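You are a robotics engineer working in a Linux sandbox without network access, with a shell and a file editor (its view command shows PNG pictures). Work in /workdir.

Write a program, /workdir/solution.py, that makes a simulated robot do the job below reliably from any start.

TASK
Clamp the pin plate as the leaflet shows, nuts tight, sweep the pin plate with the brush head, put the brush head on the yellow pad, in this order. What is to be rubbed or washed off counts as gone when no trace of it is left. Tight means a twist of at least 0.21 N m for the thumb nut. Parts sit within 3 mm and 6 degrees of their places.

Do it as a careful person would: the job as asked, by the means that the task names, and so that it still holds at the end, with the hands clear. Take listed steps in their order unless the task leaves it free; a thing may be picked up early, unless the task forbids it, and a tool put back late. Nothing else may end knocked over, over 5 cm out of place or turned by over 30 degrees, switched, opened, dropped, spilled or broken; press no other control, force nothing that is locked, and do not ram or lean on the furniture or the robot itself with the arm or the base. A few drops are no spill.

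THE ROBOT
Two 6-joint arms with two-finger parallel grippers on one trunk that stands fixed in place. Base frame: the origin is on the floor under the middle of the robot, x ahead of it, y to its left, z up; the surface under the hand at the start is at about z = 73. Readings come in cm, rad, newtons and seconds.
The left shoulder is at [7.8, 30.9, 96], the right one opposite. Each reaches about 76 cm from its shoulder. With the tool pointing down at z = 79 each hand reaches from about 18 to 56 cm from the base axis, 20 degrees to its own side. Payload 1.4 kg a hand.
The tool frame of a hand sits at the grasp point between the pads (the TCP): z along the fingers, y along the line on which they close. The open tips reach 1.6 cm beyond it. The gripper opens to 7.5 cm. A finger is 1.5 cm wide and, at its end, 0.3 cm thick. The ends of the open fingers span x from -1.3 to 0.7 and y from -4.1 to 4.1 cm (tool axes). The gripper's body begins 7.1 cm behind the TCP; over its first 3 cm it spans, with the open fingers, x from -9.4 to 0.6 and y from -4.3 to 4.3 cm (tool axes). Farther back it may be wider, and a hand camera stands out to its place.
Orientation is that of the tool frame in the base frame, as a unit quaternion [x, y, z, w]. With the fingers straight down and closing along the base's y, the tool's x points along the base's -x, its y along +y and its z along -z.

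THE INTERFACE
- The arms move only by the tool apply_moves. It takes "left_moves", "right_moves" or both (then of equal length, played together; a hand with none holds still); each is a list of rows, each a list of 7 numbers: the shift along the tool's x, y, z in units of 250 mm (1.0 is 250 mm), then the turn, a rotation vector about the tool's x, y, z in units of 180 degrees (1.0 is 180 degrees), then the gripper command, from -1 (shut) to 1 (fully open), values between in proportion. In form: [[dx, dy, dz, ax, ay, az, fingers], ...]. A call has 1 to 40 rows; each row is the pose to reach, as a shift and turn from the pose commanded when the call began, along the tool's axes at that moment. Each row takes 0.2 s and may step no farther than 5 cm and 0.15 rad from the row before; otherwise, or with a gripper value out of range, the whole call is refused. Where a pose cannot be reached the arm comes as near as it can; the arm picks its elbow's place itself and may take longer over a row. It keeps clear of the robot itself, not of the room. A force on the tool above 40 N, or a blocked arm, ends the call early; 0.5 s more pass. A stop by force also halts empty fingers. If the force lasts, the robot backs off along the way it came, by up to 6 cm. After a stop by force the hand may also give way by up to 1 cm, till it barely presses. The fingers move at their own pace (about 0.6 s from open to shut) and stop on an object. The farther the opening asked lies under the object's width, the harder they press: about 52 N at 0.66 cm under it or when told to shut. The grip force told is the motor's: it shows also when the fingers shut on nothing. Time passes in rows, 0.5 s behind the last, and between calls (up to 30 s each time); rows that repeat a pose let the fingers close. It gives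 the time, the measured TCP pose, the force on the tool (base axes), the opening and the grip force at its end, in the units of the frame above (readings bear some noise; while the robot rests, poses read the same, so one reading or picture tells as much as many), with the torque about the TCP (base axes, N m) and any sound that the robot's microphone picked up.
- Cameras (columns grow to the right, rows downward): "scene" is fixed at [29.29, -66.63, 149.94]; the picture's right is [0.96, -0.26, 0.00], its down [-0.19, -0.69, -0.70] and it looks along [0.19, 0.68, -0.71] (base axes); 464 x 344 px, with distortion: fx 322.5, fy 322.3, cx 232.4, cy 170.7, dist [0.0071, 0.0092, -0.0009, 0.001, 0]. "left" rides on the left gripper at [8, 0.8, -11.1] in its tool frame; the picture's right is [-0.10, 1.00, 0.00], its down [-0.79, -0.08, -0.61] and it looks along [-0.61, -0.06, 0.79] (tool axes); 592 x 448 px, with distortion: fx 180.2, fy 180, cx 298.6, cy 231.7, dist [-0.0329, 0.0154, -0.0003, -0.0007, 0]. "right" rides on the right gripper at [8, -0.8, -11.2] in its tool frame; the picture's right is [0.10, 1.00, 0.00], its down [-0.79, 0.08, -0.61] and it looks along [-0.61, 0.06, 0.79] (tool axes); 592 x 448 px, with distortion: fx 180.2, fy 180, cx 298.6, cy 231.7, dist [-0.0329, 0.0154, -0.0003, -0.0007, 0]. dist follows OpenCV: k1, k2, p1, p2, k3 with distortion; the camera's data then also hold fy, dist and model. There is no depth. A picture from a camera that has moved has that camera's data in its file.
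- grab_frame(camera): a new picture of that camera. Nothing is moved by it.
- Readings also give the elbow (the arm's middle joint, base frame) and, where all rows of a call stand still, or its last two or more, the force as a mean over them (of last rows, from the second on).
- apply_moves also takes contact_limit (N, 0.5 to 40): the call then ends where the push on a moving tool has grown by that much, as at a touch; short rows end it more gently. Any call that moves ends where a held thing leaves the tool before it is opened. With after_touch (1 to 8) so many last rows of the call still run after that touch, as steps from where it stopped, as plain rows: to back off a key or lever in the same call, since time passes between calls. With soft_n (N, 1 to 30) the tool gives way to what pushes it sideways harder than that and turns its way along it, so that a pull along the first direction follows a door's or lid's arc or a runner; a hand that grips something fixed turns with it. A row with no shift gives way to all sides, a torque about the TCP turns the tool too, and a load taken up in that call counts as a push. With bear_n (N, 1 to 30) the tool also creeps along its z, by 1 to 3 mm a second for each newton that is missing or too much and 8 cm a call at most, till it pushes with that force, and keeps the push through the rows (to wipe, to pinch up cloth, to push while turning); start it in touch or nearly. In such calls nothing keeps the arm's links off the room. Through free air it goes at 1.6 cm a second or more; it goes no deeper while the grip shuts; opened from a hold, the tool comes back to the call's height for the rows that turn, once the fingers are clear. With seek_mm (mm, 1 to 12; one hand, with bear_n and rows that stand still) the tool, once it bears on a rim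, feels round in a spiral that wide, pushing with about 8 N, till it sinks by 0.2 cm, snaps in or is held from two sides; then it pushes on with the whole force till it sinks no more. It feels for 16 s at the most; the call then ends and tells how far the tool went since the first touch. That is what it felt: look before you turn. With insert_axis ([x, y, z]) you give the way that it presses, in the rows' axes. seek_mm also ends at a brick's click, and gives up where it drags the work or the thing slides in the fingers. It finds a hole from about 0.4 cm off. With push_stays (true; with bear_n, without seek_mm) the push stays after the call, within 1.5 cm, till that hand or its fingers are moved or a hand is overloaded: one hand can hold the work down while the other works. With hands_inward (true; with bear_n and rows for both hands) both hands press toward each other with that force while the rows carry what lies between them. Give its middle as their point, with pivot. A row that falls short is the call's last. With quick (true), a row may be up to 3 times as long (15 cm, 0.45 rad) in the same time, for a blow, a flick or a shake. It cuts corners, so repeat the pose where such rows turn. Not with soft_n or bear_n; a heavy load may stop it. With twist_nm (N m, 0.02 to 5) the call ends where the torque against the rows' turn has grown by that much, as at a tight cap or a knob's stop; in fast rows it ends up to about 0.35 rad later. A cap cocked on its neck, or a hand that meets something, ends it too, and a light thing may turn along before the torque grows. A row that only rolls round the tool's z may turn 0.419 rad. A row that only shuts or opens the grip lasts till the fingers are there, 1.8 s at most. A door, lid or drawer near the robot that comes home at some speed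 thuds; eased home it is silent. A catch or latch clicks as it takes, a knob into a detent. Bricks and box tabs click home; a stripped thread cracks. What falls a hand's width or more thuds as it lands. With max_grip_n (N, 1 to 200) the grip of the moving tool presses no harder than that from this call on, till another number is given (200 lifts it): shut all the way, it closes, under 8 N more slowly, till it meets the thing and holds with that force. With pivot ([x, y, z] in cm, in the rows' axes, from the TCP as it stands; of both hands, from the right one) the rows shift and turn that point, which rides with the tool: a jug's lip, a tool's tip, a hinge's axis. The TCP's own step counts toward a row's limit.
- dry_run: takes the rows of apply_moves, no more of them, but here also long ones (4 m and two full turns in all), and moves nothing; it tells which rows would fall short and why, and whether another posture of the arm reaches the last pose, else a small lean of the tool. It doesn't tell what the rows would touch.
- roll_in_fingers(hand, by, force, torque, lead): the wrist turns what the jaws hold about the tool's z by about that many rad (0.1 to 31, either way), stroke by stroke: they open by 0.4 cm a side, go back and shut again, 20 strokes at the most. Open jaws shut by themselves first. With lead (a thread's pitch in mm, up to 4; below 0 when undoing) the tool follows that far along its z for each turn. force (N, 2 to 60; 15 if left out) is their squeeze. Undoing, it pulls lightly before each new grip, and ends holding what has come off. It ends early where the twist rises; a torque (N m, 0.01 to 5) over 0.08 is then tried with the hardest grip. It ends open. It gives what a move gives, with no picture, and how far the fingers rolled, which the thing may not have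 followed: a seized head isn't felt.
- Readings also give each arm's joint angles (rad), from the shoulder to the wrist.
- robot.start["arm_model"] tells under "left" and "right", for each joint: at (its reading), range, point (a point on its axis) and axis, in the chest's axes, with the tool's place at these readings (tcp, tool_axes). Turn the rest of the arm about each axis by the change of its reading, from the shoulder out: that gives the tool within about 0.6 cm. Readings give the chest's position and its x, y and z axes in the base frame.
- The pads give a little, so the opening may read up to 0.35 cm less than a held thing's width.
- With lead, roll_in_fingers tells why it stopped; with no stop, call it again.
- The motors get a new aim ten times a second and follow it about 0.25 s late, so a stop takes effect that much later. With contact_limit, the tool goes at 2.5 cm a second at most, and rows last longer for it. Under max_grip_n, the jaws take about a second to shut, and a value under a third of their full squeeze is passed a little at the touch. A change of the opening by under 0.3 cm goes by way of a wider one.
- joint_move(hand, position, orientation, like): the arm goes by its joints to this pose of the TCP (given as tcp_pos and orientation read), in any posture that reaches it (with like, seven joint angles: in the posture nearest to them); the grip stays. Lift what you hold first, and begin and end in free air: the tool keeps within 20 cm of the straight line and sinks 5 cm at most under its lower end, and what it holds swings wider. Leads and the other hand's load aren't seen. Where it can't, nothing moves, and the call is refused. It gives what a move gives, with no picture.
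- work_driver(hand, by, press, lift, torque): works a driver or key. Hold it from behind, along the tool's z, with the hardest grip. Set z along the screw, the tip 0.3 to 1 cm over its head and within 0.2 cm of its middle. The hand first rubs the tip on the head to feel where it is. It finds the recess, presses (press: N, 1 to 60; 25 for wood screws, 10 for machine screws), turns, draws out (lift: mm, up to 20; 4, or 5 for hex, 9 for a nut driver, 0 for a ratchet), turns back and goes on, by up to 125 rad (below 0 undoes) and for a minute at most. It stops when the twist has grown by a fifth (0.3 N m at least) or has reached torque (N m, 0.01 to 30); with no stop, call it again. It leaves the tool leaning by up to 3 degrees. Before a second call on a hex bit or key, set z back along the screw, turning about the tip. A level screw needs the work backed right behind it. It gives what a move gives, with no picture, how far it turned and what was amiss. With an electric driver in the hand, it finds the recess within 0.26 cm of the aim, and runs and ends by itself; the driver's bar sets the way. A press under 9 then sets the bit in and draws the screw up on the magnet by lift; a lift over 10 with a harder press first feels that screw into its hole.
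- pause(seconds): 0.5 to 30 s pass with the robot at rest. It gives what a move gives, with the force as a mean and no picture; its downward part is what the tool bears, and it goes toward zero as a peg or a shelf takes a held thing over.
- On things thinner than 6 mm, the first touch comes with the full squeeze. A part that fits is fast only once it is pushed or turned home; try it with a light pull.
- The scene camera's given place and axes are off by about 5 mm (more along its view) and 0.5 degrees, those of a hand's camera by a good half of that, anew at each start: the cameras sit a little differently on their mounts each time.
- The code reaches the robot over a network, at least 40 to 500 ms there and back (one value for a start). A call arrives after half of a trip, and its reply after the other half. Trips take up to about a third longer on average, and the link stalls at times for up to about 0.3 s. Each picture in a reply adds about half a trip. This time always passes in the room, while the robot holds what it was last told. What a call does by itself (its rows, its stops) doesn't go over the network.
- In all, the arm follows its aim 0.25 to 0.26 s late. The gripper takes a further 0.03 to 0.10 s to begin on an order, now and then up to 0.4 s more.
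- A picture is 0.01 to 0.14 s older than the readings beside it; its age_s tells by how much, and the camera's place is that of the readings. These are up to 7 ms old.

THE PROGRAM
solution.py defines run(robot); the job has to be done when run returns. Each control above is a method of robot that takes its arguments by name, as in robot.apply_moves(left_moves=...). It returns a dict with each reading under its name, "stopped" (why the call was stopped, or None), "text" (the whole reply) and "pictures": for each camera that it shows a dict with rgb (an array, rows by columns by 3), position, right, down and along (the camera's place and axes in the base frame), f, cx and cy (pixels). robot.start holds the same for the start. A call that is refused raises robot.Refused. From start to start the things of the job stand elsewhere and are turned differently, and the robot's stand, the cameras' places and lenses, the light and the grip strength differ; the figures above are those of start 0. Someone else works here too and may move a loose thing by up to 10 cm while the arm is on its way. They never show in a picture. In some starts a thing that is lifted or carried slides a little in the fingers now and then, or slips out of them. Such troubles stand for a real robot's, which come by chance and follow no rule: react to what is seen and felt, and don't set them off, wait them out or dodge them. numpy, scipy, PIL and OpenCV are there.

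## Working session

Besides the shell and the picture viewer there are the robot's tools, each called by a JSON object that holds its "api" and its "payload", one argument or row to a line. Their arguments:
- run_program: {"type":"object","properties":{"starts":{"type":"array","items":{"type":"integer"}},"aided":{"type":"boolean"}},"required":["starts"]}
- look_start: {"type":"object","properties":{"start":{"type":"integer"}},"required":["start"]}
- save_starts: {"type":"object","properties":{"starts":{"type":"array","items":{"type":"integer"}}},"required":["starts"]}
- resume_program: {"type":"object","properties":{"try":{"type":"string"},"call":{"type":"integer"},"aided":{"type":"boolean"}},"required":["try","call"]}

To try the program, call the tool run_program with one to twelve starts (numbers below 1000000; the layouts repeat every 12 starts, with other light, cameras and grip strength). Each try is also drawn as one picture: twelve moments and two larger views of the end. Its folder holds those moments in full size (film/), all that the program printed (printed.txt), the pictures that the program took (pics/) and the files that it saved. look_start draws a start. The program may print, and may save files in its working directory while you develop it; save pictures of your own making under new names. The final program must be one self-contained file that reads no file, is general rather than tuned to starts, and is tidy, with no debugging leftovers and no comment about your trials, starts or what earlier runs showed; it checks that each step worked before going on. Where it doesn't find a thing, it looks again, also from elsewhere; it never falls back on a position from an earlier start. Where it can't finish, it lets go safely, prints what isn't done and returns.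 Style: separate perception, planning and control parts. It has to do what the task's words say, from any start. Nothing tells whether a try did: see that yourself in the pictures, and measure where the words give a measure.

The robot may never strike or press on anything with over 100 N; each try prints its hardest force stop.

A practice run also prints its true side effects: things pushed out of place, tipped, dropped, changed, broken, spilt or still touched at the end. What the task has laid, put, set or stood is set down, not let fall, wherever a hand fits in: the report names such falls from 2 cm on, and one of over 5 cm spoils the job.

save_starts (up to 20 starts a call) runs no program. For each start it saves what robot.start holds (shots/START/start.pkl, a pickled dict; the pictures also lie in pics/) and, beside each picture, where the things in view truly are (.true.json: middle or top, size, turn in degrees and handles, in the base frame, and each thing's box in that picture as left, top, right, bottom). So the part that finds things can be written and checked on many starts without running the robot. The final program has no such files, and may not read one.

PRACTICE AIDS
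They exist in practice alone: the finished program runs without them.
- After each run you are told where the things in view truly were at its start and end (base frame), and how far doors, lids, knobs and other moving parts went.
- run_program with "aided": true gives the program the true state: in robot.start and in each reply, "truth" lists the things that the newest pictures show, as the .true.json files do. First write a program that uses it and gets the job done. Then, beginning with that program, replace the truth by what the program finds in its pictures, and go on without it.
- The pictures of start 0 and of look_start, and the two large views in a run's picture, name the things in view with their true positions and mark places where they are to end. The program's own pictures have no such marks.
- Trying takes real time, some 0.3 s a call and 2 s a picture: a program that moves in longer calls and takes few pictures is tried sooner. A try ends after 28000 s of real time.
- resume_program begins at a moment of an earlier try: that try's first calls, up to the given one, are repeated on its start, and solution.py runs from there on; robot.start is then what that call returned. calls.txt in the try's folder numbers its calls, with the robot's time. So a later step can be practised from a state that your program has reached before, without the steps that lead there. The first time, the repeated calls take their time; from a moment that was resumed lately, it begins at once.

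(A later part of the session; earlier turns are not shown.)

```bash
cd /workdir/dev; cat src/00_head.py src/10_geometry.py src/20_bench.py src/25_hand.py src/27_parts.py
```

```text
"""Clamps the pin plate as the leaflet shows, sweeps it, and puts the brush head on the pad."""

import itertools
from dataclasses import dataclass, field

import cv2
import numpy as np
from scipy.spatial import ConvexHull
from scipy.spatial.transform import Rotation

# --------------------------------------------------------------------------------------
# Geometry. Lengths are in cm, angles in rad, poses are 4 x 4 matrices (or stacks of them).
# --------------------------------------------------------------------------------------

UP = np.array([0.0, 0.0, 1.0])


def unit(vector):
    vector = np.asarray(vector, float)
    return vector / (np.linalg.norm(vector, axis=-1, keepdims=True) + 1e-12)


def length(vector):
    return np.linalg.norm(vector, axis=-1)


def shift(x=0.0, y=0.0, z=0.0):
    x, y, z = np.broadcast_arrays(x, y, z)
    pose = np.tile(np.eye(4), x.shape + (1, 1))
    pose[..., :3, 3] = np.stack([x, y, z], -1)
    return pose


def turn(axis, angle):
    """A turn about the axis "x", "y" or "z"."""
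    angle = np.asarray(angle, float)
    i, j = {"x": (1, 2), "y": (2, 0), "z": (0, 1)}[axis]
    pose = np.tile(np.eye(4), angle.shape + (1, 1))
    pose[..., i, i] = pose[..., j, j] = np.cos(angle)
    pose[..., j, i] = np.sin(angle)
    pose[..., i, j] = -np.sin(angle)
    return pose


def make_pose(position, rotation):
    pose = np.eye(4)
    pose[:3, :3], pose[:3, 3] = rotation, position
    return pose


def rotation_of(vector):
    return cv2.Rodrigues(np.array(vector, float))[0]


def vector_of(rotation):
    return Rotation.from_matrix(rotation[..., :3, :3]).as_rotvec()


def inverse(pose):
    return np.linalg.inv(pose)


def place(pose, points):
    """Points of the pose's own frame, in the outer frame."""
    return np.asarray(points, float) @ np.swapaxes(pose[..., :3, :3], -1, -2) + (
        pose[..., None, :3, 3] if np.ndim(points) > 1 else pose[..., :3, 3])


def nudged(pose, step):
    """The pose shifted by step[:3] and turned about its own origin by step[3:], in outer axes."""
    return make_pose(pose[:3, 3] + step[:3], rotation_of(step[3:]) @ pose[:3, :3])


def step_between(start, end):
    return np.r_[end[:3, 3] - start[:3, 3], vector_of(end[:3, :3] @ start[:3, :3].T)]


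def straight_path(start, end, stride, swing):
    """Poses after start up to end, at most stride (cm) and swing (rad) apart."""
    step = step_between(start, end)
    count = int(np.ceil(max(length(step[:3]) / stride, length(step[3:]) / swing, 1e-9)))
    return [nudged(start, step * (k + 1) / count) for k in range(count)]


def tool_turn(heading, lean):
    """The tool with level jaws, its fingers leaning from straight down toward the heading."""
    return turn("z", heading) @ turn("y", np.pi - np.asarray(lean, float))


def wrapped(angle):
    return (angle + np.pi) % (2 * np.pi) - np.pi


def ring(radius, z, count=24):
    angle = np.arange(count) * 2 * np.pi / count
    return np.c_[radius * np.cos(angle), radius * np.sin(angle), np.full(count, float(z))]


def corners(xs, ys, zs):
    return np.array(list(itertools.product(xs, ys, zs)), float)


# --------------------------------------------------------------------------------------
# What the workplace looks like. The bench frame has its origin on the table under the
# middle of the fixture base, x away from the robot and y along the base.
# --------------------------------------------------------------------------------------

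COLOURS = {
    "mat": (62, 98, 108), "wood": (160, 128, 88), "steel": (140, 143, 142), "shade": (70, 78, 78),
    "white": (200, 202, 190), "pad": (200, 170, 30), "sheet": (48, 100, 68), "hole": (50, 50, 50),
    "ring": (190, 160, 70), "floor": (100, 98, 105), "tray": (70, 70, 72),
}
TABLE_HEIGHT = 73.0
MAT_TOP, BASE_TOP, RACK_TOP = 0.8, 3.8, 2.1
BUTTON_HOLES = [(1.5, 5.8), (-1.5, -5.8)]
PIN_HOLES = [(-1.5, 5.8), (1.5, -5.8)]
STOP_HOLES = [(3.9, 2.8), (3.9, -2.8)]
HEEL_HOLES = [(0.0, 13.4), (0.0, -13.4)]
STUDS = [(0.0, 10.2), (0.0, -10.2)]
STUD_RADIUS, STUD_TOP = 0.4, 10.2


@dataclass
class Patch:
    """A level rectangle (half: its two half sizes) or disc (half: its radius) of one colour."""
    colour: str
    around: str
    centre: tuple
    half: object
    top: float
    block: bool = False

    def covers(self, xy):
        offset = np.asarray(xy)[..., :2] - self.centre
        return length(offset) < self.half if np.isscalar(self.half) else (np.abs(offset) < self.half).all(-1)

    def rim(self):
        """Points on the rim and its outward normals there."""
        if np.isscalar(self.half):
            outward = ring(1.0, 0.0, 12)
            return (*self.centre, self.top) + self.half * outward, outward
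        points, normals = [], []
        for axis, sign in itertools.product((0, 1), (-1, 1)):
            count = int(np.clip(2 * self.half[1 - axis] / 0.9, 0, 60))
            side = np.zeros((count, 3))
            side[:, axis] = sign * self.half[axis]
            side[:, 1 - axis] = np.linspace(-1, 1, count + 2)[1:-1] * self.half[1 - axis]
            points.append(side + (*self.centre, self.top))
            normals.append(np.tile(sign * np.eye(3)[axis], (count, 1)))
        return np.vstack(points), np.vstack(normals)


TABLE = Patch("wood", "floor", (17.6, 0.0), (40.0, 70.0), 0.0)
SHEET = Patch("sheet", "wood", (9.45, -12.5), (10.0, 19.95), 0.0)
MAT = Patch("mat", "wood", (-2.53, 0.0), (15.97, 42.02), MAT_TOP - 0.1)
PAD = Patch("pad", "mat", (9.0, 34.5), (3.85, 5.1), MAT_TOP)
BASE = Patch("steel", "mat", (0.0, 0.0), (8.0, 15.2), BASE_TOP, True)
RACKS = [Patch("white", "mat", (-2.5, 29.0), (4.3, 7.3), RACK_TOP, True),
         Patch("white", "mat", (1.7, -23.5), (1.6, 4.1), RACK_TOP, True)]
RACK_HOLES = [(-2.5 + x, 29.0 + y) for x in (-3, 3) for y in (-6, 0, 6)]
POST_RACK_HOLES = [(1.7, -21.0), (1.7, -26.0)]
PATCHES = [
    TABLE, SHEET, MAT, PAD, Patch("white", "mat", (-17.3, 0.0), (0.75, 5.55), MAT_TOP), BASE, *RACKS,
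    *[Patch("hole", "steel", (x, 0.0), (0.2, 14.5), BASE_TOP) for x in (-6, -3, 3, 6)],
    *[Patch("ring", "steel", xy, 0.93, BASE_TOP) for xy in PIN_HOLES],
    *[Patch("hole", "steel", xy, 0.34, BASE_TOP) for xy in BUTTON_HOLES + STOP_HOLES],
    *[Patch("hole", "steel", xy, 0.45, BASE_TOP) for xy in HEEL_HOLES],
    *[Patch("hole", "white", xy, 0.38, RACK_TOP) for xy in RACK_HOLES],
    *[Patch("hole", "white", xy, 0.46, RACK_TOP) for xy in POST_RACK_HOLES],
]
BLOCKS = [patch for patch in PATCHES if patch.block]


def patch_at(xy):
    """Index of the uppermost patch at each place."""
    index = np.zeros(np.shape(xy)[:-1], int)
    for k, patch in enumerate(PATCHES):
        index[patch.covers(xy)] = k
    return index


def ground_height(xy):
    height = np.where(MAT.covers(xy), MAT_TOP, 0.0)
    for block in BLOCKS:
        height = np.where(block.covers(xy), block.top, height)
    return height


def bench_edges():
    """Edge points, outward normals, the colours inside and outside, and which edges top a wall."""
    rows = []
    for k, patch in enumerate(PATCHES):
        points, normals = patch.rim()
        keep = (patch_at(points - 0.1 * normals) == k) & ((patch is not TABLE) | (normals[:, 0] < 0))
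        beyond = patch_at(points + 0.1 * normals)
        for point, normal, other in zip(points[keep], normals[keep], beyond[keep]):
            around = PATCHES[other].colour if PATCHES[other] is SHEET else patch.around
            rows.append((point, normal, COLOURS[patch.colour], COLOURS[around], patch.block))
    return [np.array(column) for column in zip(*rows)]


BENCH_EDGES = bench_edges()

# The hand, as convex pieces in the tool frame. A finger is given by its cross sections,
# each as z, the range in x, and the range in y counted from its pad.
FULL_OPENING = 7.5
FINGERTIP = 1.6
CAMERA_MOUNT = {
    "left": make_pose((8.0, 0.8, -11.11), rotation_of(np.radians((-28.45, -31.40, 91.77)))),
    "right": make_pose((8.0, -0.8, -11.11), rotation_of(np.radians((-30.53, -27.76, 81.10)))),
}
FINGER_OUTLINE = [(1.57, (-0.59, 0.59), (0, 0.29)), (-0.41, (-2.17, 0.35), (0, 0.76)),
                  (-5.13, (-6.97, 0.75), (0.43, 2.24))]
FINGER_SOLID = [(FINGERTIP, (-0.65, 0.7), (0, 0.32)), (-0.4, (-2.2, 0.7), (0, 0.75)),
                (-7.1, (-9.2, 0.8), (0, 2.8))]
HAND_BODY = [corners((-9.4, 0.8), (-5.0, 5.0), (-10.1, -7.1)),
             corners((-7.5, -1.3), (-3.1, 3.1), (-21.0, -10.1)),
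             corners((-1.3, 9.0), (-1.6, 1.6), (-14.0, -11.6)),
             place(shift(8.0, 0.0, -11.1) @ turn("y", -0.66), corners((-2.2, 2.2), (-3.1, 3.1), (-2.8, 0.2)))]


def finger_pieces(opening, sections=FINGER_SOLID):
    levels = [corners(xs, np.add(ys, opening / 2), [z]) for z, xs, ys in sections]
    return [np.vstack(pair) * (1, sign, 1) for sign in (-1, 1) for pair in zip(levels, levels[1:])]


def hand_pieces(opening):
    return finger_pieces(opening) + HAND_BODY


def turned(*segments):
    """Convex pieces of a round part from (low, high, radius there, radius here), centred on its length."""
    middle = segments[-1][1] / 2
    return [np.vstack([ring(lower, low - middle), ring(upper, high - middle)]) for low, high, lower, upper in segments]


def slab(long, wide, thick):
    return [corners((-long / 2, long / 2), (-wide / 2, wide / 2), (-thick / 2, thick / 2))]


@dataclass(eq=False)
class Kind:
    """A sort of part. Its frame lies in its middle, with z up as it is fitted and x along a slab."""
    name: str
    colour: str
    pieces: list
    round: bool = True

    def __post_init__(self):
        self.vertices = np.vstack(self.pieces)
        self.half = self.vertices.max(0)


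STEM = 1.25
PEG = ((0, 0.25, 0.2, 0.37), (0.25, STEM, 0.37, 0.37))
BUTTON = Kind("rest button", "black", turned(*PEG, (STEM, 2.4, 0.68, 0.68)))
PIN = Kind("locating pin", "brass", turned(*PEG, (STEM, 2.4, 0.68, 0.68), (2.4, 3.07, 0.38, 0.38), (3.07, 3.6, 0.38, 0.15)))
STOP = Kind("stop pin", "red", turned(*PEG, (STEM, 3.52, 0.92, 0.92), (3.52, 3.9, 0.92, 0.73)))
POST = Kind("heel post", "black", turned((0, 0.27, 0.31, 0.48), (0.27, STEM, 0.48, 0.48), (STEM, 4.2, 1.07, 1.07),
                                         (4.2, 4.7, 0.39, 0.39), (4.7, 5.0, 0.39, 0.21)))
SLEEVE = Kind("buffer sleeve", "green", turned((0, 2.6, 0.88, 0.88)))
PLATE = Kind("pin plate", "slate", slab(16.0, 5.6, 1.8), False)
STRAP = Kind("strap clamp", "blue", slab(7.8, 2.3, 1.2), False)
WASHER = Kind("thick washer", "steel", turned((0, 0.5, 1.12, 1.12)))
NUT = Kind("thumb nut", "brass", turned((0, 0.9, 0.92, 0.92), (0.9, 1.6, 1.43, 1.43)))
KINDS = [BUTTON, PIN, STOP, POST, SLEEVE, PLATE, STRAP, WASHER, NUT]
```

```bash
cd /workdir/dev; cat src/30_kinematics.py src/40_view.py
```

```text
# --------------------------------------------------------------------------------------
# The arm's geometry: both arms in one convention, in the robot's base frame.
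# --------------------------------------------------------------------------------------

SIDES = ("left", "right")
ARM_FOOT = {"left": (6.0, 30.0, 96.0), "right": (6.0, -30.0, 96.0)}
ARM_LINKS = [("z", (0, 0, 0)), ("y", (2.0, 0, 0)), ("y", (0, 0, 26.4)), ("y", (-6.0, 0, 24.5)),
             ("x", (0, 0, 7.4)), ("z", (0, 0, 0))]
WRIST_TO_TCP = np.array([4.4, 0.0, 16.63])
JOINT_LOW = np.array([-2.5, -1.53, 0.04, -1.53, -1.53, -2.05])
JOINT_HIGH = np.array([2.5, 2.05, 3.05, 1.53, 1.53, 2.05])


def joint_frames(side, joints):
    """The frames of the six joints, followed by that of the tool."""
    frames = [shift(*ARM_FOOT[side])]
    for k, (axis, offset) in enumerate(ARM_LINKS):
        frames.append(frames[-1] @ shift(*offset) @ turn(axis, joints[..., k]))
    return frames[1:] + [frames[-1] @ shift(*WRIST_TO_TCP)]


def joints_for(side, tool):
    """Joint angles for tool poses, and by how much (rad) they stay inside the joints' ranges."""
    wrist = tool[..., :3, 3] - tool[..., :3, :3] @ WRIST_TO_TCP - ARM_FOOT[side]
    heading = np.arctan2(wrist[..., 1], wrist[..., 0])
    local = turn("z", -heading) @ tool
    pitch = np.arctan2(local[..., 0, 2], local[..., 2, 2]) % (2 * np.pi)
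    yaw = -np.arcsin(np.clip(local[..., 1, 2], -1, 1))
    roll = np.arctan2(local[..., 1, 0], local[..., 1, 1])
    (out, _, _), (_, _, upper), (back, _, ahead), (_, _, short) = (link[1] for link in ARM_LINKS[1:5])
    fore = np.hypot(back, ahead)
    u = length(wrist[..., :2]) - out - short * np.sin(pitch)
    v = wrist[..., 2] - short * np.cos(pitch)
    cosine = (u * u + v * v - upper ** 2 - fore ** 2) / (2 * upper * fore)
    bend = np.arccos(np.clip(cosine, -1, 1))
    shoulder = np.arctan2(u, v) - np.arctan2(fore * np.sin(bend), upper + fore * np.cos(bend))
    elbow = bend + np.arctan2(-back, ahead)
    joints = np.stack([heading, shoulder, elbow, pitch - shoulder - elbow, yaw, roll], -1)
    slack = np.minimum(joints - JOINT_LOW, JOINT_HIGH - joints).min(-1)
    return joints, np.minimum(slack, np.where(cosine < 1, bend - 0.2, 0.8 - cosine))


def joint_axes(frames):
    """Directions of the joints' axes and points on them."""
    axes = [frame[:3, "xyz".index(link[0])] for frame, link in zip(frames, ARM_LINKS)]
    return np.array(axes), np.array([frame[:3, 3] for frame in frames[:6]])


def gravity_torques(frames, load):
    """Torques (N m) that the arm's weight and a load (kg) at the TCP put on the joints."""
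    axes, points = joint_axes(frames)
    masses = [(1.3, (points[1] + points[2]) / 2, 2), (1.2, (points[2] + points[3]) / 2, 3),
              (0.4, points[4], 4), (0.9, place(frames[6], (-4.4, 0, -10)), 6),
              (load, frames[6][:3, 3], 6)]
    torques = np.zeros(6)
    for mass, centre, carriers in masses:
        levers = (np.cross(UP, centre - points) * axes).sum(1) / 100
        torques[:carriers] += 9.81 * mass * levers[:carriers]
    return torques


# --------------------------------------------------------------------------------------
# Perception: pictures, edges, and where the camera is on the bench.
# --------------------------------------------------------------------------------------

EDGE_NOISE = 0.5


class View:
    """One picture, with its lens and the camera's pose."""

    def __init__(self, picture, pose=None):
        self.image = cv2.GaussianBlur(np.asarray(picture["rgb"], np.float32), (0, 0), 0.5)
        self.size = np.array(self.image.shape[1::-1])
        self.focal = np.array([picture["f"], picture.get("fy", picture["f"])])
        self.centre = np.array([picture["cx"], picture["cy"]])
        self.lens = picture.get("dist", (0.0,) * 5)
        axes = np.array([picture["right"], picture["down"], picture["along"]], float).T
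        self.pose = make_pose(picture["position"], axes) if pose is None else pose
        self.covered = np.zeros(self.image.shape[:2], np.uint8)

    @property
    def eye(self):
        return self.pose[:3, 3]

    def project(self, points):
        """Pixels of points; those behind the camera land far outside the picture."""
        local = (points - self.eye) @ self.pose[:3, :3]
        flat = local[..., :2] / np.maximum(local[..., 2:], 0.05)
        flat /= np.maximum(length(flat)[..., None] / 6, 1)
        x, y = flat[..., 0], flat[..., 1]
        k1, k2, p1, p2, _ = self.lens
        r2 = np.minimum(x * x + y * y, 6.0)
        gain = 1 + k1 * r2 + k2 * r2 * r2
        bent = [x * gain + 2 * p1 * x * y + p2 * (r2 + 2 * x * x),
                y * gain + 2 * p2 * x * y + p1 * (r2 + 2 * y * y)]
        return np.stack(bent, -1) * self.focal + self.centre

    def sample(self, image, pixels, mode=cv2.INTER_LINEAR):
        flat = np.asarray(pixels, np.float32).reshape(-1, 2)
        padded = np.zeros(((len(flat) // 1024 + 1) * 1024, 2), np.float32)
        padded[:len(flat)] = flat
        values = cv2.remap(image, padded.reshape(-1, 1024, 2), None, mode, borderMode=cv2.BORDER_REPLICATE)
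        return values.reshape(len(padded), -1)[:len(flat)].reshape(np.shape(pixels)[:-1] + image.shape[2:])

    def mask(self, pieces, margin):
        """The pixels that convex pieces cover, widened by a margin."""
        mask = np.zeros(self.image.shape[:2], np.uint8)
        for piece in pieces:
            if ((piece - self.eye) @ self.pose[:3, 2]).max() > 0.5:
                hull = cv2.convexHull(self.project(piece).astype(np.float32))
                cv2.fillConvexPoly(mask, np.round(hull * 8).astype(np.int32), 1, shift=3)
        return cv2.dilate(mask, np.ones((2 * margin + 1,) * 2, np.uint8))

    def shows(self, points, covered):
        """Which points lie in the picture, outside a mask, and not behind the base or a rack."""
        pixels = self.project(points)
        seen = ((pixels > 2) & (pixels < self.size - 3)).all(-1)
        seen &= self.sample(covered, pixels, cv2.INTER_NEAREST) == 0
        toward = self.eye - points + 1e-9
        for block in BLOCKS:
            low = (np.r_[np.subtract(block.centre, block.half) + 0.05, 0] - points) / toward
            high = (np.r_[np.add(block.centre, block.half) - 0.05, block.top - 0.05] - points) / toward
            enter, leave = np.minimum(low, high).max(-1), np.maximum(low, high).min(-1)
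            seen &= (enter > leave) | (leave < 0) | (enter > 1)
        return seen

    def gradients(self, points, normals):
        """How far each point's pixel moves along its normal for each cm that the point moves."""
        moved = self.project(points[:, None] + 0.001 * np.eye(3)) - self.project(points)[:, None]
        return (moved * normals[:, None]).sum(-1) / 0.001


@dataclass
class Edges:
    """Model points, each matched with an edge in a view."""
    view: View
    points: np.ndarray
    normals: np.ndarray
    pixels: np.ndarray
    sought: int

    def misses(self, points):
        return ((self.pixels - self.view.project(points)) * self.normals).sum(1)

    def equations(self, points, origin, width):
        """Robust normal equations for a step (shift, turn about origin) of the points."""
        misses = self.misses(points)
        slopes = self.view.gradients(points, self.normals)
        slopes = np.c_[slopes, np.cross(points - origin, slopes)]
        weights = 1 / (1 + (misses / width) ** 2) ** 2 / max(EDGE_NOISE, width / 2) ** 2
        return slopes.T @ (slopes * weights[:, None]), slopes.T @ (weights * misses)


def find_edges(view, image, points, normals, mix, reach, least):
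    """Looks along each normal for the steepest fall of image * mix, which is 1 across a full edge."""
    pixels = view.project(points)
    steps = np.arange(-reach - 1, reach + 1.1, 0.5)
    across = normals[:, ::-1] * (1, -1)
    grid = (pixels[:, None, None] + steps[:, None, None] * normals[:, None, None]
            + np.array([-0.8, 0.0, 0.8])[:, None] * across[:, None, None])
    values = view.sample(image, grid, cv2.INTER_CUBIC).reshape(grid.shape[:3] + (mix.shape[1],))
    profile = (values.mean(2) * mix[:, None]).sum(2)
    fall, steps = profile[:, :-2] - profile[:, 2:], steps[1:-1]
    best = np.argmax(fall[:, 1:-1] * np.exp(-0.5 * (steps[1:-1] / reach) ** 2), 1) + 1
    before, peak, after = (fall[np.arange(len(fall)), best + k] for k in (-1, 0, 1))
    offset = steps[best] + 0.25 * np.clip((before - after) / np.minimum(before - 2 * peak + after, -1e-6), -1, 1)
    found = (peak > least) & (peak >= before) & (peak >= after)
    return Edges(view, points[found], normals[found], (pixels + offset[:, None] * normals)[found], len(points))


def colour_mix(inside, outside):
    """Channel weights that tell two colours apart, relying more on hue than on brightness."""
    level = (inside + outside) / 2 + 10.0
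    contrast = (inside - outside) / level
    mix = contrast - 0.7 * contrast.mean(-1, keepdims=True)
    return mix / level / ((mix * contrast).sum(-1, keepdims=True) + 1e-3)


def image_normals(view, points, tangents):
    along = unit(view.project(points + 0.01 * tangents) - view.project(points))
    return along[:, ::-1] * (-1, 1)


def match_bench(view, reach):
    points, outward, inside, outside, walled = BENCH_EDGES
    wall_seen = walled & (((view.eye - points) * outward).sum(1) > 0)
    outside = np.where(wall_seen[:, None], COLOURS["shade"], outside)
    use = view.shows(points, view.covered)
    if reach > 4:
        use &= inside.sum(1) != sum(COLOURS["hole"])
    normals = image_normals(view, points[use], np.cross(UP, outward[use]))
    return find_edges(view, view.image, points[use], normals, colour_mix(inside[use], outside[use]), reach, 0.08)


def track_bench(view, expected, spread, reaches):
    """Moves the view's pose till the bench's edges fit. Returns the share that fit and their information."""
    prior = np.linalg.inv(spread)
    for reach in reaches:
        edges = match_bench(view, reach)
        for width in 0.6 * reach / np.array([1.0, 1.5, 2.0]):
            information, pull = edges.equations(edges.points, view.eye, max(width, 0.5))
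            step = np.linalg.solve(information + prior, prior @ step_between(view.pose, expected) - pull)
            view.pose = nudged(view.pose, step)
    fitting = (np.abs(edges.misses(edges.points)) < 1).sum()
    return fitting / max(edges.sought, 100), information


def locate_bench(views):
    """The bench frame in the robot's frame, from the blue and yellow hues of views placed in the latter."""
    def hue(colour):
        return np.clip(np.log((colour[..., 2] + 8.0) / (colour[..., 0] + 8.0)), -0.9, 0.7).astype(np.float32)

    def grid(xs, ys):
        return np.stack(np.meshgrid(np.arange(*xs, 0.5), np.arange(*ys, 0.5), indexing="ij"), -1)

    cells = grid((10, 90), (-80, 80))
    cells = np.dstack([cells, np.full(cells.shape[:2], TABLE_HEIGHT + MAT_TOP)])
    hues = np.array([hue(np.array(COLOURS[patch.colour])) for patch in PATCHES])
    best = (-np.inf, None)
    overheads = []
    for view in views:
        pixels = view.project(cells)
        seen = ((pixels > 0) & (pixels < view.size - 1)).all(-1) & (view.sample(view.covered, pixels) == 0)
        seen_hue = hue(view.sample(view.image, pixels))
        overheads.append((seen_hue - np.mean(seen_hue[seen])) * seen)
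    overhead = np.sum(overheads, 0).astype(np.float32)
    for yaw in np.radians(np.arange(-30, 31, 2)):
        model = hues[patch_at(grid((-22, 22), (-48, 48)) @ turn("z", yaw)[:2, :2])]
        _, score, _, (column, row) = cv2.minMaxLoc(cv2.matchTemplate(overhead, model, cv2.TM_CCOEFF_NORMED))
        if score > best[0]:
            best = (score, shift(*(cells[row, column, :2] + (22, 48)), TABLE_HEIGHT) @ turn("z", yaw))
    return best[1]


class ArmModel:
    """A Kalman filter for where an arm truly is on the bench, given what its motors read.

    It holds the base's place, the joints' zero errors, their sag under load, what is left over
    near the last posture seen, and the camera's place on its mount.
    """

    BASE, ZERO, SAG, NEAR, MOUNT = (slice(6 * k, 6 * k + 6) for k in range(5))
    NEAR_SPREAD = np.radians([0.06, 0.06, 0.08, 0.12, 0.15, 0.15])

    def __init__(self, side, bench):
        self.side, self.base, self.load = side, inverse(bench), 0.0
        self.anchor, self.calibrations = np.zeros(6), 0
        self.state = np.zeros(30)
        self.state[self.SAG] = np.radians([0, 0.04, 0.15, 0.6, 1.7, 0])
        self.spread = np.diag(np.r_[1.5, 1.5, 0.7, 0.015, 0.015, 0.03, [0.03] * 6,
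                                    np.radians([0.01, 0.1, 0.2, 0.5, 0.8, 0.01]), self.NEAR_SPREAD,
                                    [0.16] * 3, [0.005] * 3] ** 2)
        along = np.r_[CAMERA_MOUNT[side][:3, 2], 0, 0, 0]
        self.spread[self.MOUNT, self.MOUNT] += 0.35 ** 2 * np.outer(along, along)

    def nearness(self, joints):
        return np.exp(-0.5 * np.sum((joints - self.anchor) ** 2) / 0.45 ** 2)

    def frames(self, reading):
        """The true joint and tool frames on the bench for a reading of the tool's pose."""
        joints = joints_for(self.side, reading)[0]
        torques = gravity_torques(joint_frames(self.side, joints), self.load)
        joints = (joints + self.state[self.ZERO] + self.state[self.SAG] * torques
                  + self.state[self.NEAR] * self.nearness(joints))
        return [self.placed_base() @ frame for frame in joint_frames(self.side, joints)], torques

    def placed_base(self):
        foot = shift(*ARM_FOOT[self.side])
        return nudged(self.base @ foot, self.state[self.BASE]) @ inverse(foot)

    def tool(self, reading):
        return self.frames(reading)[0][6]

    def mount(self):
        return nudged(CAMERA_MOUNT[self.side], self.state[self.MOUNT])

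    def rough_map(self, reading):
        """A rigid map from the bench frame to readings that is exact at one reading."""
        return reading @ inverse(self.tool(reading))

    def reading_for(self, tool):
        reading = inverse(self.placed_base()) @ tool
        for _ in range(3):
            reading = self.rough_map(reading) @ tool
        return reading

    def expect(self, reading):
        """The camera's pose at a reading, its covariance, and its slopes by the state."""
        joints = joints_for(self.side, reading)[0]
        kept = np.ones(30)
        kept[self.NEAR] = self.nearness(joints)
        self.anchor, self.state = joints, self.state * kept
        self.spread *= np.outer(kept, kept)
        self.spread[self.NEAR, self.NEAR] += np.diag((1.1 - kept[self.NEAR] ** 2) * self.NEAR_SPREAD ** 2)
        frames, torques = self.frames(reading)
        camera = frames[6] @ self.mount()
        axes, points = joint_axes(frames)
        by_joint = np.r_[np.cross(axes, camera[:3, 3] - points).T, axes.T]
        by_base = np.eye(6)
        by_base[:3, 3:] = np.cross(np.eye(3), camera[:3, 3] - points[0]).T
        slopes = np.c_[by_base, by_joint, by_joint * torques, by_joint, np.kron(np.eye(2), frames[6][:3, :3])]
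        return camera, slopes @ self.spread @ slopes.T, slopes

    def learn(self, slopes, step, information):
        """Takes in a fitted step of a quantity with these slopes, and the information behind the fit."""
        spread = slopes @ self.spread @ slopes.T
        gain = self.spread @ slopes.T
        self.state = self.state + gain @ np.linalg.solve(spread, step)
        self.spread = self.spread - gain @ information @ np.linalg.solve(np.eye(6) + spread @ information, gain.T)
        self.spread = (self.spread + self.spread.T) / 2

    def calibrate(self, view, opening):
        """Learns where the camera sits on its mount from the outline of the empty fingers."""
        expected = view.pose = self.mount()
        prior = np.linalg.inv(self.spread[self.MOUNT, self.MOUNT])
        light = np.log(view.image.sum(2) + 20)
        for reach in (12, 4, 3, 2, 1.5, 1.5):
            points, normals = silhouette(view, finger_pieces(opening, FINGER_OUTLINE), 2.0)
            points, normals = points[points[:, 2] > -4.5], normals[points[:, 2] > -4.5]
            pixels = view.project(points)
            if reach > 4:
                shifts = np.array(list(itertools.product(range(-reach, reach + 1), repeat=2)))
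                rise = (view.sample(light, pixels + shifts[:, None] + 1.5 * normals)
                        - view.sample(light, pixels + shifts[:, None] - 1.5 * normals))
                best = shifts[np.clip(rise, -0.5, 0.5).mean(1).argmax()]
                view.pose = view.pose @ shift(*(-best * length(view.eye) / view.focal))
                continue
            inside = np.median(view.sample(view.image, pixels - 4 * normals), 0).sum()
            outside = view.sample(view.image, pixels + (reach + 1) * normals).sum(1)
            clear = outside > 1.6 * inside
            mix = np.ones(3) / (inside - outside[clear, None])
            edges = find_edges(view, view.image, points[clear], normals[clear], mix, reach, 0.12)
            for _ in range(2):
                information, pull = edges.equations(edges.points, view.eye, 0.4 * reach)
                pull = prior @ step_between(view.pose, expected) - pull
                view.pose = nudged(view.pose, np.linalg.solve(information + prior, pull))
        if (np.abs(edges.misses(edges.points)) < 0.6).sum() > 0.5 * len(points):
            self.learn(np.eye(30)[self.MOUNT], step_between(expected, view.pose), information)
            self.calibrations += 1

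    def register(self, view, reading):
        """Gives the view its true pose and learns from it. Tells whether the bench was recognised."""
        expected, spread, slopes = self.expect(reading)
        doubt = 2.5 * view.focal[0] * np.sqrt(np.trace(spread[:3, :3]) / 20 ** 2 + np.trace(spread[3:, 3:]))
        tries = [(np.zeros(6), min(doubt, 20))] + [(np.zeros(6), 20)]
        tries += [(np.r_[0, 0, 0, 0.06 * sign * axis], 14) for axis in np.eye(3) for sign in (-1, 1)]
        best = (0.0, expected, None)
        for start, reach in tries:
            view.pose = nudged(expected, start)
            reaches = [r for r in (20, 14, 9, 6) if r <= reach] + [4, 2.5, 1.5]
            share, information = track_bench(view, expected, spread, reaches)
            best = max(best, (share, view.pose, information), key=lambda entry: entry[0])
            if best[0] > 0.6:
                break
        view.share = best[0]
        if best[0] < 0.4:
            view.pose = expected
            return False
        view.pose = best[1]
        self.learn(slopes, step_between(expected, view.pose), best[2])
        return True
```

```bash
cd /workdir/dev; cat src/42_outline.py src/70_arm.py dbg.py phys.py e3.py mk.sh vis.py truthdb.py util.py
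```

```text
def silhouette(view, pieces, spacing=1.5):
    """Points on the outline of a union of convex pieces, and its outward normals in the picture."""
    hulls, points, normals, owners = [], [], [], []
    for k, piece in enumerate(pieces):
        pixels = view.project(piece)
        order = cv2.convexHull(pixels.astype(np.float32), returnPoints=False)[:, 0]
        following = np.roll(order, -1)
        sides = pixels[following] - pixels[order]
        outward = unit(sides[:, ::-1] * (1, -1))
        hulls.append((outward, (outward * pixels[order]).sum(1)))
        ends = np.r_[0, np.cumsum(length(sides))]
        count = int(np.clip(ends[-1] / spacing, 8, 150))
        walked = np.interp((np.arange(count) + 0.5) * ends[-1] / count, ends, np.arange(len(ends)))
        side = np.minimum(walked.astype(int), len(order) - 1)
        share = (walked - side)[:, None]
        points.append(piece[order[side]] * (1 - share) + piece[following[side]] * share)
        normals.append(outward[side])
        owners.append(np.full(count, k))
    points, normals, owners = np.vstack(points), np.vstack(normals), np.concatenate(owners)
    probes = view.project(points) + 1.0 * normals
    free = np.ones(len(points), bool)
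    for k, (outward, limits) in enumerate(hulls):
        free &= (owners == k) | ((probes @ outward.T - limits).max(1) > 0)
    return points[free], normals[free]


def match_outline(view, points, normals, reach, depth=2.0):
    """Edges near an outline, between the colours that the picture has on its two sides."""
    pixels = view.project(points)
    inside = view.sample(view.image, pixels - depth * normals)
    outside = view.sample(view.image, pixels + (reach + 1) * normals)
    clear = length((inside - outside) / (inside + outside + 20)) > 0.08
    mix = colour_mix(inside[clear], outside[clear])
    return find_edges(view, view.image, points[clear], normals[clear], mix, reach, 0.15)


def fit_outline(kind, expected, spread, sights, reaches=(2, 1.5, 1)):
    """The pose at which a part's outline fits views, each given with the mask of what hides the part."""
    pose, prior = expected, np.linalg.inv(spread)
    for reach in reaches:
        matches = []
        for view, covered in sights:
            points, normals = silhouette(view, [place(pose, piece) for piece in kind.pieces])
            seen = view.shows(points, covered)
            matches.append(match_outline(view, points[seen], normals[seen], reach, 1.5))
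        matched_at = inverse(pose)
        for _ in range(2):
            information, pull = prior, prior @ step_between(pose, expected)
            for edges in matches:
                equations = edges.equations(place(pose @ matched_at, edges.points), pose[:3, 3], 0.5 * reach)
                information, pull = information + equations[0], pull + equations[1]
            pose = nudged(pose, np.linalg.solve(information, pull))
    return pose, np.linalg.inv(information)


# --------------------------------------------------------------------------------------
# Control: one arm, moved in bench coordinates.
# --------------------------------------------------------------------------------------

class Arm:
    """Moves a hand to true places on the bench, and takes pictures with its camera."""

    SHAKE = np.outer([8, 8, -6, -6, 5, 5, -4, -4, 3, 3, -2, -2], [0.6, 1, -1, 1.3, 1.3, 1.3]) / 1000

    def __init__(self, robot, side, bench):
        self.robot, self.side = robot, side
        self.model = ArmModel(side, bench)
        self.take(robot.start)
        self.command, self.grip = self.reading, 1.0

    def take(self, reply):
        side = self.side
        self.reply = reply
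        self.reading = make_pose(reply[side + "_tcp_pos"], Rotation.from_quat(reply[side + "_orientation"]).as_matrix())
        self.opening = reply[side + "_opening"]
        self.force = np.array(reply[side + "_force"], float)

    @property
    def tool(self):
        return self.model.tool(self.reading)

    def send(self, readings, grips=None, **options):
        """Plays rows given as readings to reach. Tells whether all of them ran."""
        grips = np.broadcast_to(self.grip if grips is None else grips, len(readings))
        for first in range(0, len(readings), 40):
            steps = inverse(self.command) @ np.array(readings[first:first + 40])
            rows = np.c_[steps[:, :3, 3] / 25, vector_of(steps) / np.pi, grips[first:first + 40]]
            self.take(self.robot.apply_moves(**{self.side + "_moves": rows.tolist()}, **options))
            self.command, self.grip = self.command @ steps[-1], float(rows[-1, 6])
            if self.reply["stopped"]:
                self.command = self.reading
                return False
        return True

    def rows_through(self, poses, stride=4.0, swing=0.14):
        """Readings along straight lines from the present command through true tool poses."""
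        readings = [self.command]
        for pose in poses:
            readings += straight_path(readings[-1], self.model.reading_for(pose), stride, swing)
        return readings[1:]

    def move(self, *poses, opening=None, stride=4.0, **options):
        grip = None if opening is None else 2 * opening / FULL_OPENING - 1
        return self.send(self.rows_through(poses, stride), grip, **options)

    def shaken(self, reading):
        """Rows that rock the joints ever less about a reading, so that their friction lets go."""
        joints = joints_for(self.side, reading)[0]
        return list(joint_frames(self.side, joints + self.SHAKE)[6]) + [reading]

    def trust_reading(self, share=1.0):
        """Takes the hand's lag behind its command into the next moves."""
        self.command = nudged(self.command, share * step_between(self.command, self.reading))

    def register(self, picture):
        view = View(picture)
        if self.model.calibrations < 5:
            self.model.calibrate(view, self.opening)
        view.pose = self.model.mount()
        view.covered = view.mask(hand_pieces(self.opening)[:6], 1)
        view.side, view.opening = self.side, self.opening
        view.known = self.model.register(view, self.reading)
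        view.tool = view.pose @ inverse(self.model.mount())
        return view

    def look(self):
        return self.register(self.robot.grab_frame(camera=self.side)["pictures"][self.side])


def first_bench_pose(start):
    views = [View(start["pictures"]["scene"])]
    for side in SIDES:
        view = View(start["pictures"][side], CAMERA_MOUNT[side])
        view.covered = view.mask(hand_pieces(start[side + "_opening"])[:6], 6)
        view.pose = View(start["pictures"][side]).pose
        views.append(view)
    return locate_bench(views)


import pickle, time
np.set_printoptions(precision=2,suppress=True,linewidth=170)
LOG=[]
D=np.radians
def TP(x,y,z,heading=0,lean=0): return shift(x,y,z)@tool_turn(D(heading),D(lean))
def keep(view,**kw):
    LOG.append(dict(pose=view.pose,tool=view.tool,side=view.side,opening=view.opening,pic=view.raw,share=view.share,**kw))
_reg=Arm.register
def _register(self,picture):
    v=_reg(self,picture); v.raw=picture; keep(v,reading=self.reading,time=self.reply['time'],truth=self.reply.get('truth'),mount=self.model.mount(),tag=getattr(self,'tag','')); return v
Arm.register=_register
def dump(**kw): pickle.dump(dict(log=LOG,**kw),open('log.pkl','wb'))
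def setup(robot):
    B=first_bench_pose(robot.start)
    arms={h:Arm(robot,h,B) for h in SIDES}
    for h in SIDES: arms[h].register(robot.start['pictures'][h])
    return arms,B
def slack(arm,T): return joints_for(arm.side,arm.model.reading_for(T))[1]
def bench_true(B): return shift(47.3,2.0+5*round((B[1,3]-2)/5),73)
KN={k.name:k for k in KINDS}
def T_(a,name,near):
    best=None
    for t in a.reply.get('truth') or []:
        if t['name']==name:
            c=place(inverse(BT),t['centre'])
            if best is None or length(c-near)<length(best[0]-near): best=(c,t['tilt'],t['yaw'])
    return best
def sight(v): return (v,v.mask([place(v.tool,p) for p in finger_pieces(v.opening,FINGER_OUTLINE)],1))
def grasp_pose(T,hd,lean,tips):
    R=tool_turn(D(hd),D(lean));G=R@shift(0.05,0,-.95)
    low=place(G,finger_pieces(0)[0])[:,2].min()
    return shift(T[0,3],T[1,3],T[2,3]+tips-low)@G
def rep(a,txt,target=None):
    r=a.reply;s=a.side
    print(f"{txt:14s} t={r['time']:.1f}",'' if target is None else f'err mm {step_between(target,a.tool)[:3]*10}','F',a.force,'M',r[s+'_moment'],'op',a.opening,'gf',r[s+'_finger_force'],r['stopped'] or '',[l for l in r['text'].split('\n') if not any(l.startswith(k) for k in('time','left_','right_','chest'))])
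def cruise(a,T,op=None,h=13):
    up=lambda P:shift(z=max(0,h-P[2,3]))@P
    A,Bq=up(a.tool),up(T)
    rows=a.rows_through([A]) if slack(a,A)>0 else []
    q0=joints_for(a.side,rows[-1] if rows else a.command)[0];q1=joints_for(a.side,a.model.reading_for(Bq))[0]
    for P in joint_frames(a.side,np.linspace(q0,q1,int(np.abs(q1-q0).max()/.06)+2))[6][1:]: rows+=straight_path(rows[-1] if rows else a.command,P,4,.14)
    rows+=straight_path(rows[-1],a.model.reading_for(T),3,.14)
    assert slack(a,T)>0,('unreachable',slack(a,T))
    a.send(rows+a.shaken(rows[-1]),None if op is None else 2*op/7.5-1);a.trust_reading()
def pick(a,kind,c,hd,lean,tips,force=20,yaw=0,along=0):
    a.tag='pick '+kind.name
    T=shift(*c)@turn('z',D(yaw));W=2*kind.half[1];sp=np.diag(np.array([.2,.2,.03,.01,.01,.05])**2)
    gp=lambda T:grasp_pose(T@shift(along,0,0),hd,lean,tips)
    cruise(a,shift(z=4)@gp(T),min(7.5,W+2));v1=a.look()
    T,_=fit_outline(kind,T,sp,[sight(v1)]);G=gp(T)
    a.move(G,G,stride=1);rep(a,'at grasp',G);v2=a.look()
    T,_=fit_outline(kind,T,sp,[sight(v1),sight(v2)]);print('  part',T[:3,3],'in tool',(inverse(v2.tool)@T)[:3,3])
    a.send([a.command],-1,max_grip_n=force);rep(a,'closed',G)
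    held=inverse(a.tool)@T;held[1,3]=0
    a.move(shift(z=3)@G,stride=1);rep(a,'lifted');print('  truth in tool',place(inverse(a.tool),T_(a,kind.name,c)[0]),'expected',held[:3,3])
    return held
def carry(a,kind,held,goal,hd,lean,hover):
    a.tag='carry '+kind.name
    P=goal
    if kind.round: 
        R=tool_turn(D(hd),D(lean))@held;P=goal@turn('z',np.arctan2(R[1,0],R[0,0]))
    G=P@inverse(held);cruise(a,shift(z=hover+1.5)@G,h=16);v=a.look()
    Rt=np.kron(np.eye(2),v.tool[:3,:3]);sp=Rt@np.diag(np.array([.1,.03,.1,.02,.03,.02])**2)@Rt.T
    T,S=fit_outline(kind,v.tool@held,sp,[sight(v)]);h2=inverse(v.tool)@T;d=step_between(held,h2)
    LOG[-1]['pieces']=[place(T,p) for p in kind.pieces]
    print('  in hand change',d[:3]*10,np.degrees(d[3:]),'truth',T_(a,kind.name,T[:3,3]),'fit',T[:3,3])
    return P@inverse(h2),h2
def release(a,kind,goal):
    W=2*kind.half[1];a.send([a.command]*3,2*min(7.5,W+1)/7.5-1);rep(a,'opened');a.move(shift(z=5)@a.tool,stride=1.5);a.look();print('  RESULT',T_(a,kind.name,goal[:3,3]),'goal',goal[:3,3])
def begin(robot):
    global BT
    arms,B=setup(robot);BT=bench_true(B)
    for h,s in(('right',-1),('left',1)):
        a=arms[h];a.move(TP(-4,s*26,18,-s*30,25));a.look();a.move(TP(-14,s*32,20,0,0));a.look()
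    return arms
def run(robot):
    arms=begin(robot);L,R=arms['left'],arms['right']
    try:
        for kind,c,hd,lean,tips,xy,err,mode in[(STOP,(-2.9,41.3,2.75),0,15,.1,STOP_HOLES[0],0,'touch'),(BUTTON,(7,38,2),0,20,.3,BUTTON_HOLES[0],.15,'touch'),(PIN,(3.3,36.7,2.6),0,15,-.3,PIN_HOLES[0],.33,'seek')]:
            a=L;held=pick(a,kind,c,hd,lean,tips);goal=shift(*xy,BASE_TOP-STEM+kind.half[2])
            G,held=carry(a,kind,held,goal,-25,lean,STEM+.3);G=shift(x=err)@G
            H=shift(z=STEM+.3)@G;a.move(H,H,stride=.5);rep(a,'above',H)
            if mode=='touch':
                a.move(shift(z=-.3)@G,stride=.3,contact_limit=5);rep(a,'down',G)
                a.send([a.command]*2);rep(a,'still',G);print('  truth',T_(a,kind.name,goal[:3,3]))
                ax=(a.command[:3,:3].T@-UP).tolist()
                try: a.send([a.command]*5,bear_n=8,insert_axis=ax);rep(a,'bear',G)
                except robot.Refused as e: print('refused',e)
            else:
                ax=(a.command[:3,:3].T@-UP).tolist()
                a.send([a.command]*3,bear_n=10,seek_mm=4,insert_axis=ax);rep(a,'seek',G)
            print('  truth',T_(a,kind.name,goal[:3,3]));a.look()
            a.send([a.command]*2);rep(a,'still',G);a.trust_reading()
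            release(a,kind,goal)
    finally: dump()
#!/bin/bash
# usage: mk.sh [experiment.py]  -> builds dev/lib.py and solution.py
cd /workdir/dev
cat src/[0-9]*.py > lib.py
if [ -n "$1" ]; then cat lib.py dbg.py "$1" > ../solution.py; fi
from lib import *
import pickle,glob,time,sys
np.set_printoptions(precision=2,suppress=True,linewidth=170)
D=np.radians
def loadlog(run):
    d=pickle.load(open(glob.glob(f'/workdir/runs/{run}*')[0]+'/log.pkl','rb'));V=[]
    for e in d['log']:
        v=View(e['pic'],e['pose']);v.__dict__.update({k:x for k,x in e.items() if k!='pose'});v.rgb=e['pic']['rgb'];V.append(v)
    return V,d
def crop(v,centre,half,s=4,pieces=(),pts=(),gamma=1.0,text=None,flip=True):
    """centre: 3D point or pixel"""
    c=v.project(np.array(centre,float)) if len(centre)==3 else np.array(centre,float)
    hw,hh=(half,half) if np.isscalar(half) else half
    sg=-1 if flip else 1
    M=np.array([[sg*s,0,hw*s-sg*s*c[0]],[0,sg*s,hh*s-sg*s*c[1]]],float)
    im=cv2.warpAffine(np.ascontiguousarray(v.rgb[...,::-1]),M,(int(2*hw*s),int(2*hh*s)),flags=cv2.INTER_CUBIC)
    if gamma!=1: im=(255*(im/255.)**gamma).astype('u1')
    f=lambda P:(v.project(np.array(P,float))@M[:,:2].T+M[:,2])
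    for p in pieces:
        if ((p-v.eye)@v.pose[:3,2]).max()<.5: continue
        h=cv2.convexHull(f(p).astype('f4'));cv2.polylines(im,[np.round(h*8).astype('i4')],True,(255,0,255),1,cv2.LINE_AA,3)
    for p in (f(pts) if len(pts) else []): cv2.circle(im,tuple(np.clip(np.round(p*8),-9999,99999).astype(int).tolist()),8,(0,255,255),-1,cv2.LINE_AA,3)
    if text: cv2.putText(im,str(text),(3,14),0,.5,(0,0,0),3);cv2.putText(im,str(text),(3,14),0,.5,(255,255,255),1)
    return im
def sheet(ims,cols,name='a'):
    ims=list(ims);h=max(i.shape[0] for i in ims);w=max(i.shape[1] for i in ims)
    ims=[cv2.copyMakeBorder(i,0,h-i.shape[0],0,w-i.shape[1],0) for i in ims]
    while len(ims)%cols: ims.append(ims[0]*0)
    cv2.imwrite(f'/workdir/pics/{name}.png',np.vstack([np.hstack(ims[i:i+cols]) for i in range(0,len(ims),cols)]))
from vis import *
import json
SH={3:-5,6:-5,7:-5,8:-10}
def BT(s): return shift(47.3,2+SH.get(s%12,0),73)
KN={k.name:k for k in KINDS}
def truth_pose(t,s):
    c=place(inverse(BT(s)),t['centre'])
    return c
if __name__=='__main__':
    DB={}
    for L in range(12):
        items=[]
        def add(t):
            if t['name'] not in KN: return
            c=truth_pose(t,L)
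            if not any(n==t['name'] and length(c-cc)<.5 for n,cc,*_ in items): items.append((t['name'],c,t['yaw'],t['tilt'],t['size'],t.get('foot_top_z')))
        for f in glob.glob(f'../shots/{L}/pics/*.true.json')+glob.glob(f'../shots/{L+12}/pics/*.true.json'):
            for t in json.load(open(f))['things']: add(t)
        V,d=loadlog(f'011_start{24+L}')
        for v in V:
            for t in v.truth or []: add(t)
        DB[L]=items;print(L,len(items),[(n,c[:2].round(1).tolist(),y,tl,sz) for n,c,y,tl,sz,_ in items if tl>1], min(v.share for v in V).round(2))
    pickle.dump(DB,open('db.pkl','wb'))
def guess_pose(n,c,yaw,tilt,V):
    """pose of a truth item; for lying ones search the heading by colour uniformity"""
    k=KN[n]
    if tilt<60: return shift(*c)@turn('z',D(yaw))
    if tilt>120: return shift(*c)@turn('x',np.pi)
    best=(-1e9,None)
    for a in np.radians(np.arange(0,360,3)):
        T=shift(*c)@turn('z',a)@turn('y',np.pi/2);s=0
        for v in V:
            if not v.shows(place(T,k.vertices),v.covered).all(): continue
            p,nn=silhouette(v,[place(T,q) for q in k.pieces],1);px=v.project(p)
            a1=np.log(v.sample(v.image,px+nn)+10);a2=np.log(v.sample(v.image,px-nn)+10);s+=length(a1-a2).sum()
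        best=max(best,(s,T),key=lambda e:e[0])
    return best[1]
def load(run):
    V,d=loadlog(run)
    for v in V: v.covered=v.mask([place(v.tool,p) for p in hand_pieces(v.opening)[:6]],2)
    return V
import numpy as np, cv2, pickle, json
def start(s): return pickle.load(open(f'/workdir/shots/{s}/start.pkl','rb'))
class Cam:
    def __init__(s,p):
        s.p=np.array(p['position'],float)
        R=np.array([p['right'],p['down'],p['along']],float).T
        u,_,vt=np.linalg.svd(R); s.R=u@vt
        s.K=np.array([[p['f'],0,p['cx']],[0,p.get('fy',p['f']),p['cy']],[0,0,1.]])
        s.d=np.array(p.get('dist',[0]*5),float); s.rgb=p.get('rgb')
    def proj(s,P):
        P=np.asarray(P,float); q=(P.reshape(-1,3)-s.p)@s.R
        uv,_=cv2.projectPoints(q,np.zeros(3),np.zeros(3),s.K,s.d)
        return uv.reshape(P.shape[:-1]+(2,))
    def ray(s,uv):
        uv=np.asarray(uv,float)
        n=cv2.undistortPointsIter(uv.reshape(-1,1,2),s.K,s.d,None,None,(3,40,1e-9)).reshape(-1,2)
        d=np.c_[n,np.ones(len(n))]@s.R.T
        d/=np.linalg.norm(d,axis=1,keepdims=True)
        return d.reshape(uv.shape[:-1]+(3,))
    def onz(s,uv,z):
        d=s.ray(uv); return s.p+d*((z-s.p[2])/d[...,2:3])
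def tri(cams,uvs):
    A=np.zeros((3,3));b=np.zeros(3)
    for c,uv in zip(cams,uvs):
        d=c.ray(uv);M=np.eye(3)-np.outer(d,d);A+=M;b+=M@c.p
    return np.linalg.solve(A,b)
def loadcam(path):
    p=json.load(open(path+'.json')); p['rgb']=cv2.imread(path+'.png')[...,::-1].copy(); return Cam(p)
def ortho(c,z,x0=24,x1=76,y0=-50,y1=52,s=16,grid=True):
    xs=np.arange(x1,x0,-1/s);ys=np.arange(y1,y0,-1/s)
    P=np.stack([*np.meshgrid(xs,ys,indexing='ij'),np.full((len(xs),len(ys)),z)],-1)
    q=(P-c.p)@c.R;zz=np.maximum(q[...,2],1e-3);x=q[...,0]/zz;y=q[...,1]/zz;r2=np.minimum(x*x+y*y,20);k=c.d;f=1+k[0]*r2+k[1]*r2*r2
    u=(x*f+2*k[2]*x*y+k[3]*(r2+2*x*x))*c.K[0,0]+c.K[0,2];v=(y*f+k[2]*(r2+2*y*y)+2*k[3]*x*y)*c.K[1,1]+c.K[1,2]
    im=cv2.remap(c.rgb[...,::-1].copy(),u.astype('f4'),v.astype('f4'),cv2.INTER_CUBIC)
    if grid:
        for x in range(int(np.ceil(x0/5))*5,int(x1),5):
            for y in range(int(np.ceil(y0/5))*5,int(y1),5): cv2.drawMarker(im,(int((y1-y)*s),int((x1-x)*s)),(0,0,255),0,5)
            cv2.putText(im,str(x),(0,int((x1-x)*s)),0,.45,(0,255,255))
        for y in range(int(np.ceil(y0/5))*5,int(y1),5): cv2.putText(im,str(y),(int((y1-y)*s)-8,12),0,.45,(0,255,255))
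    return im
```

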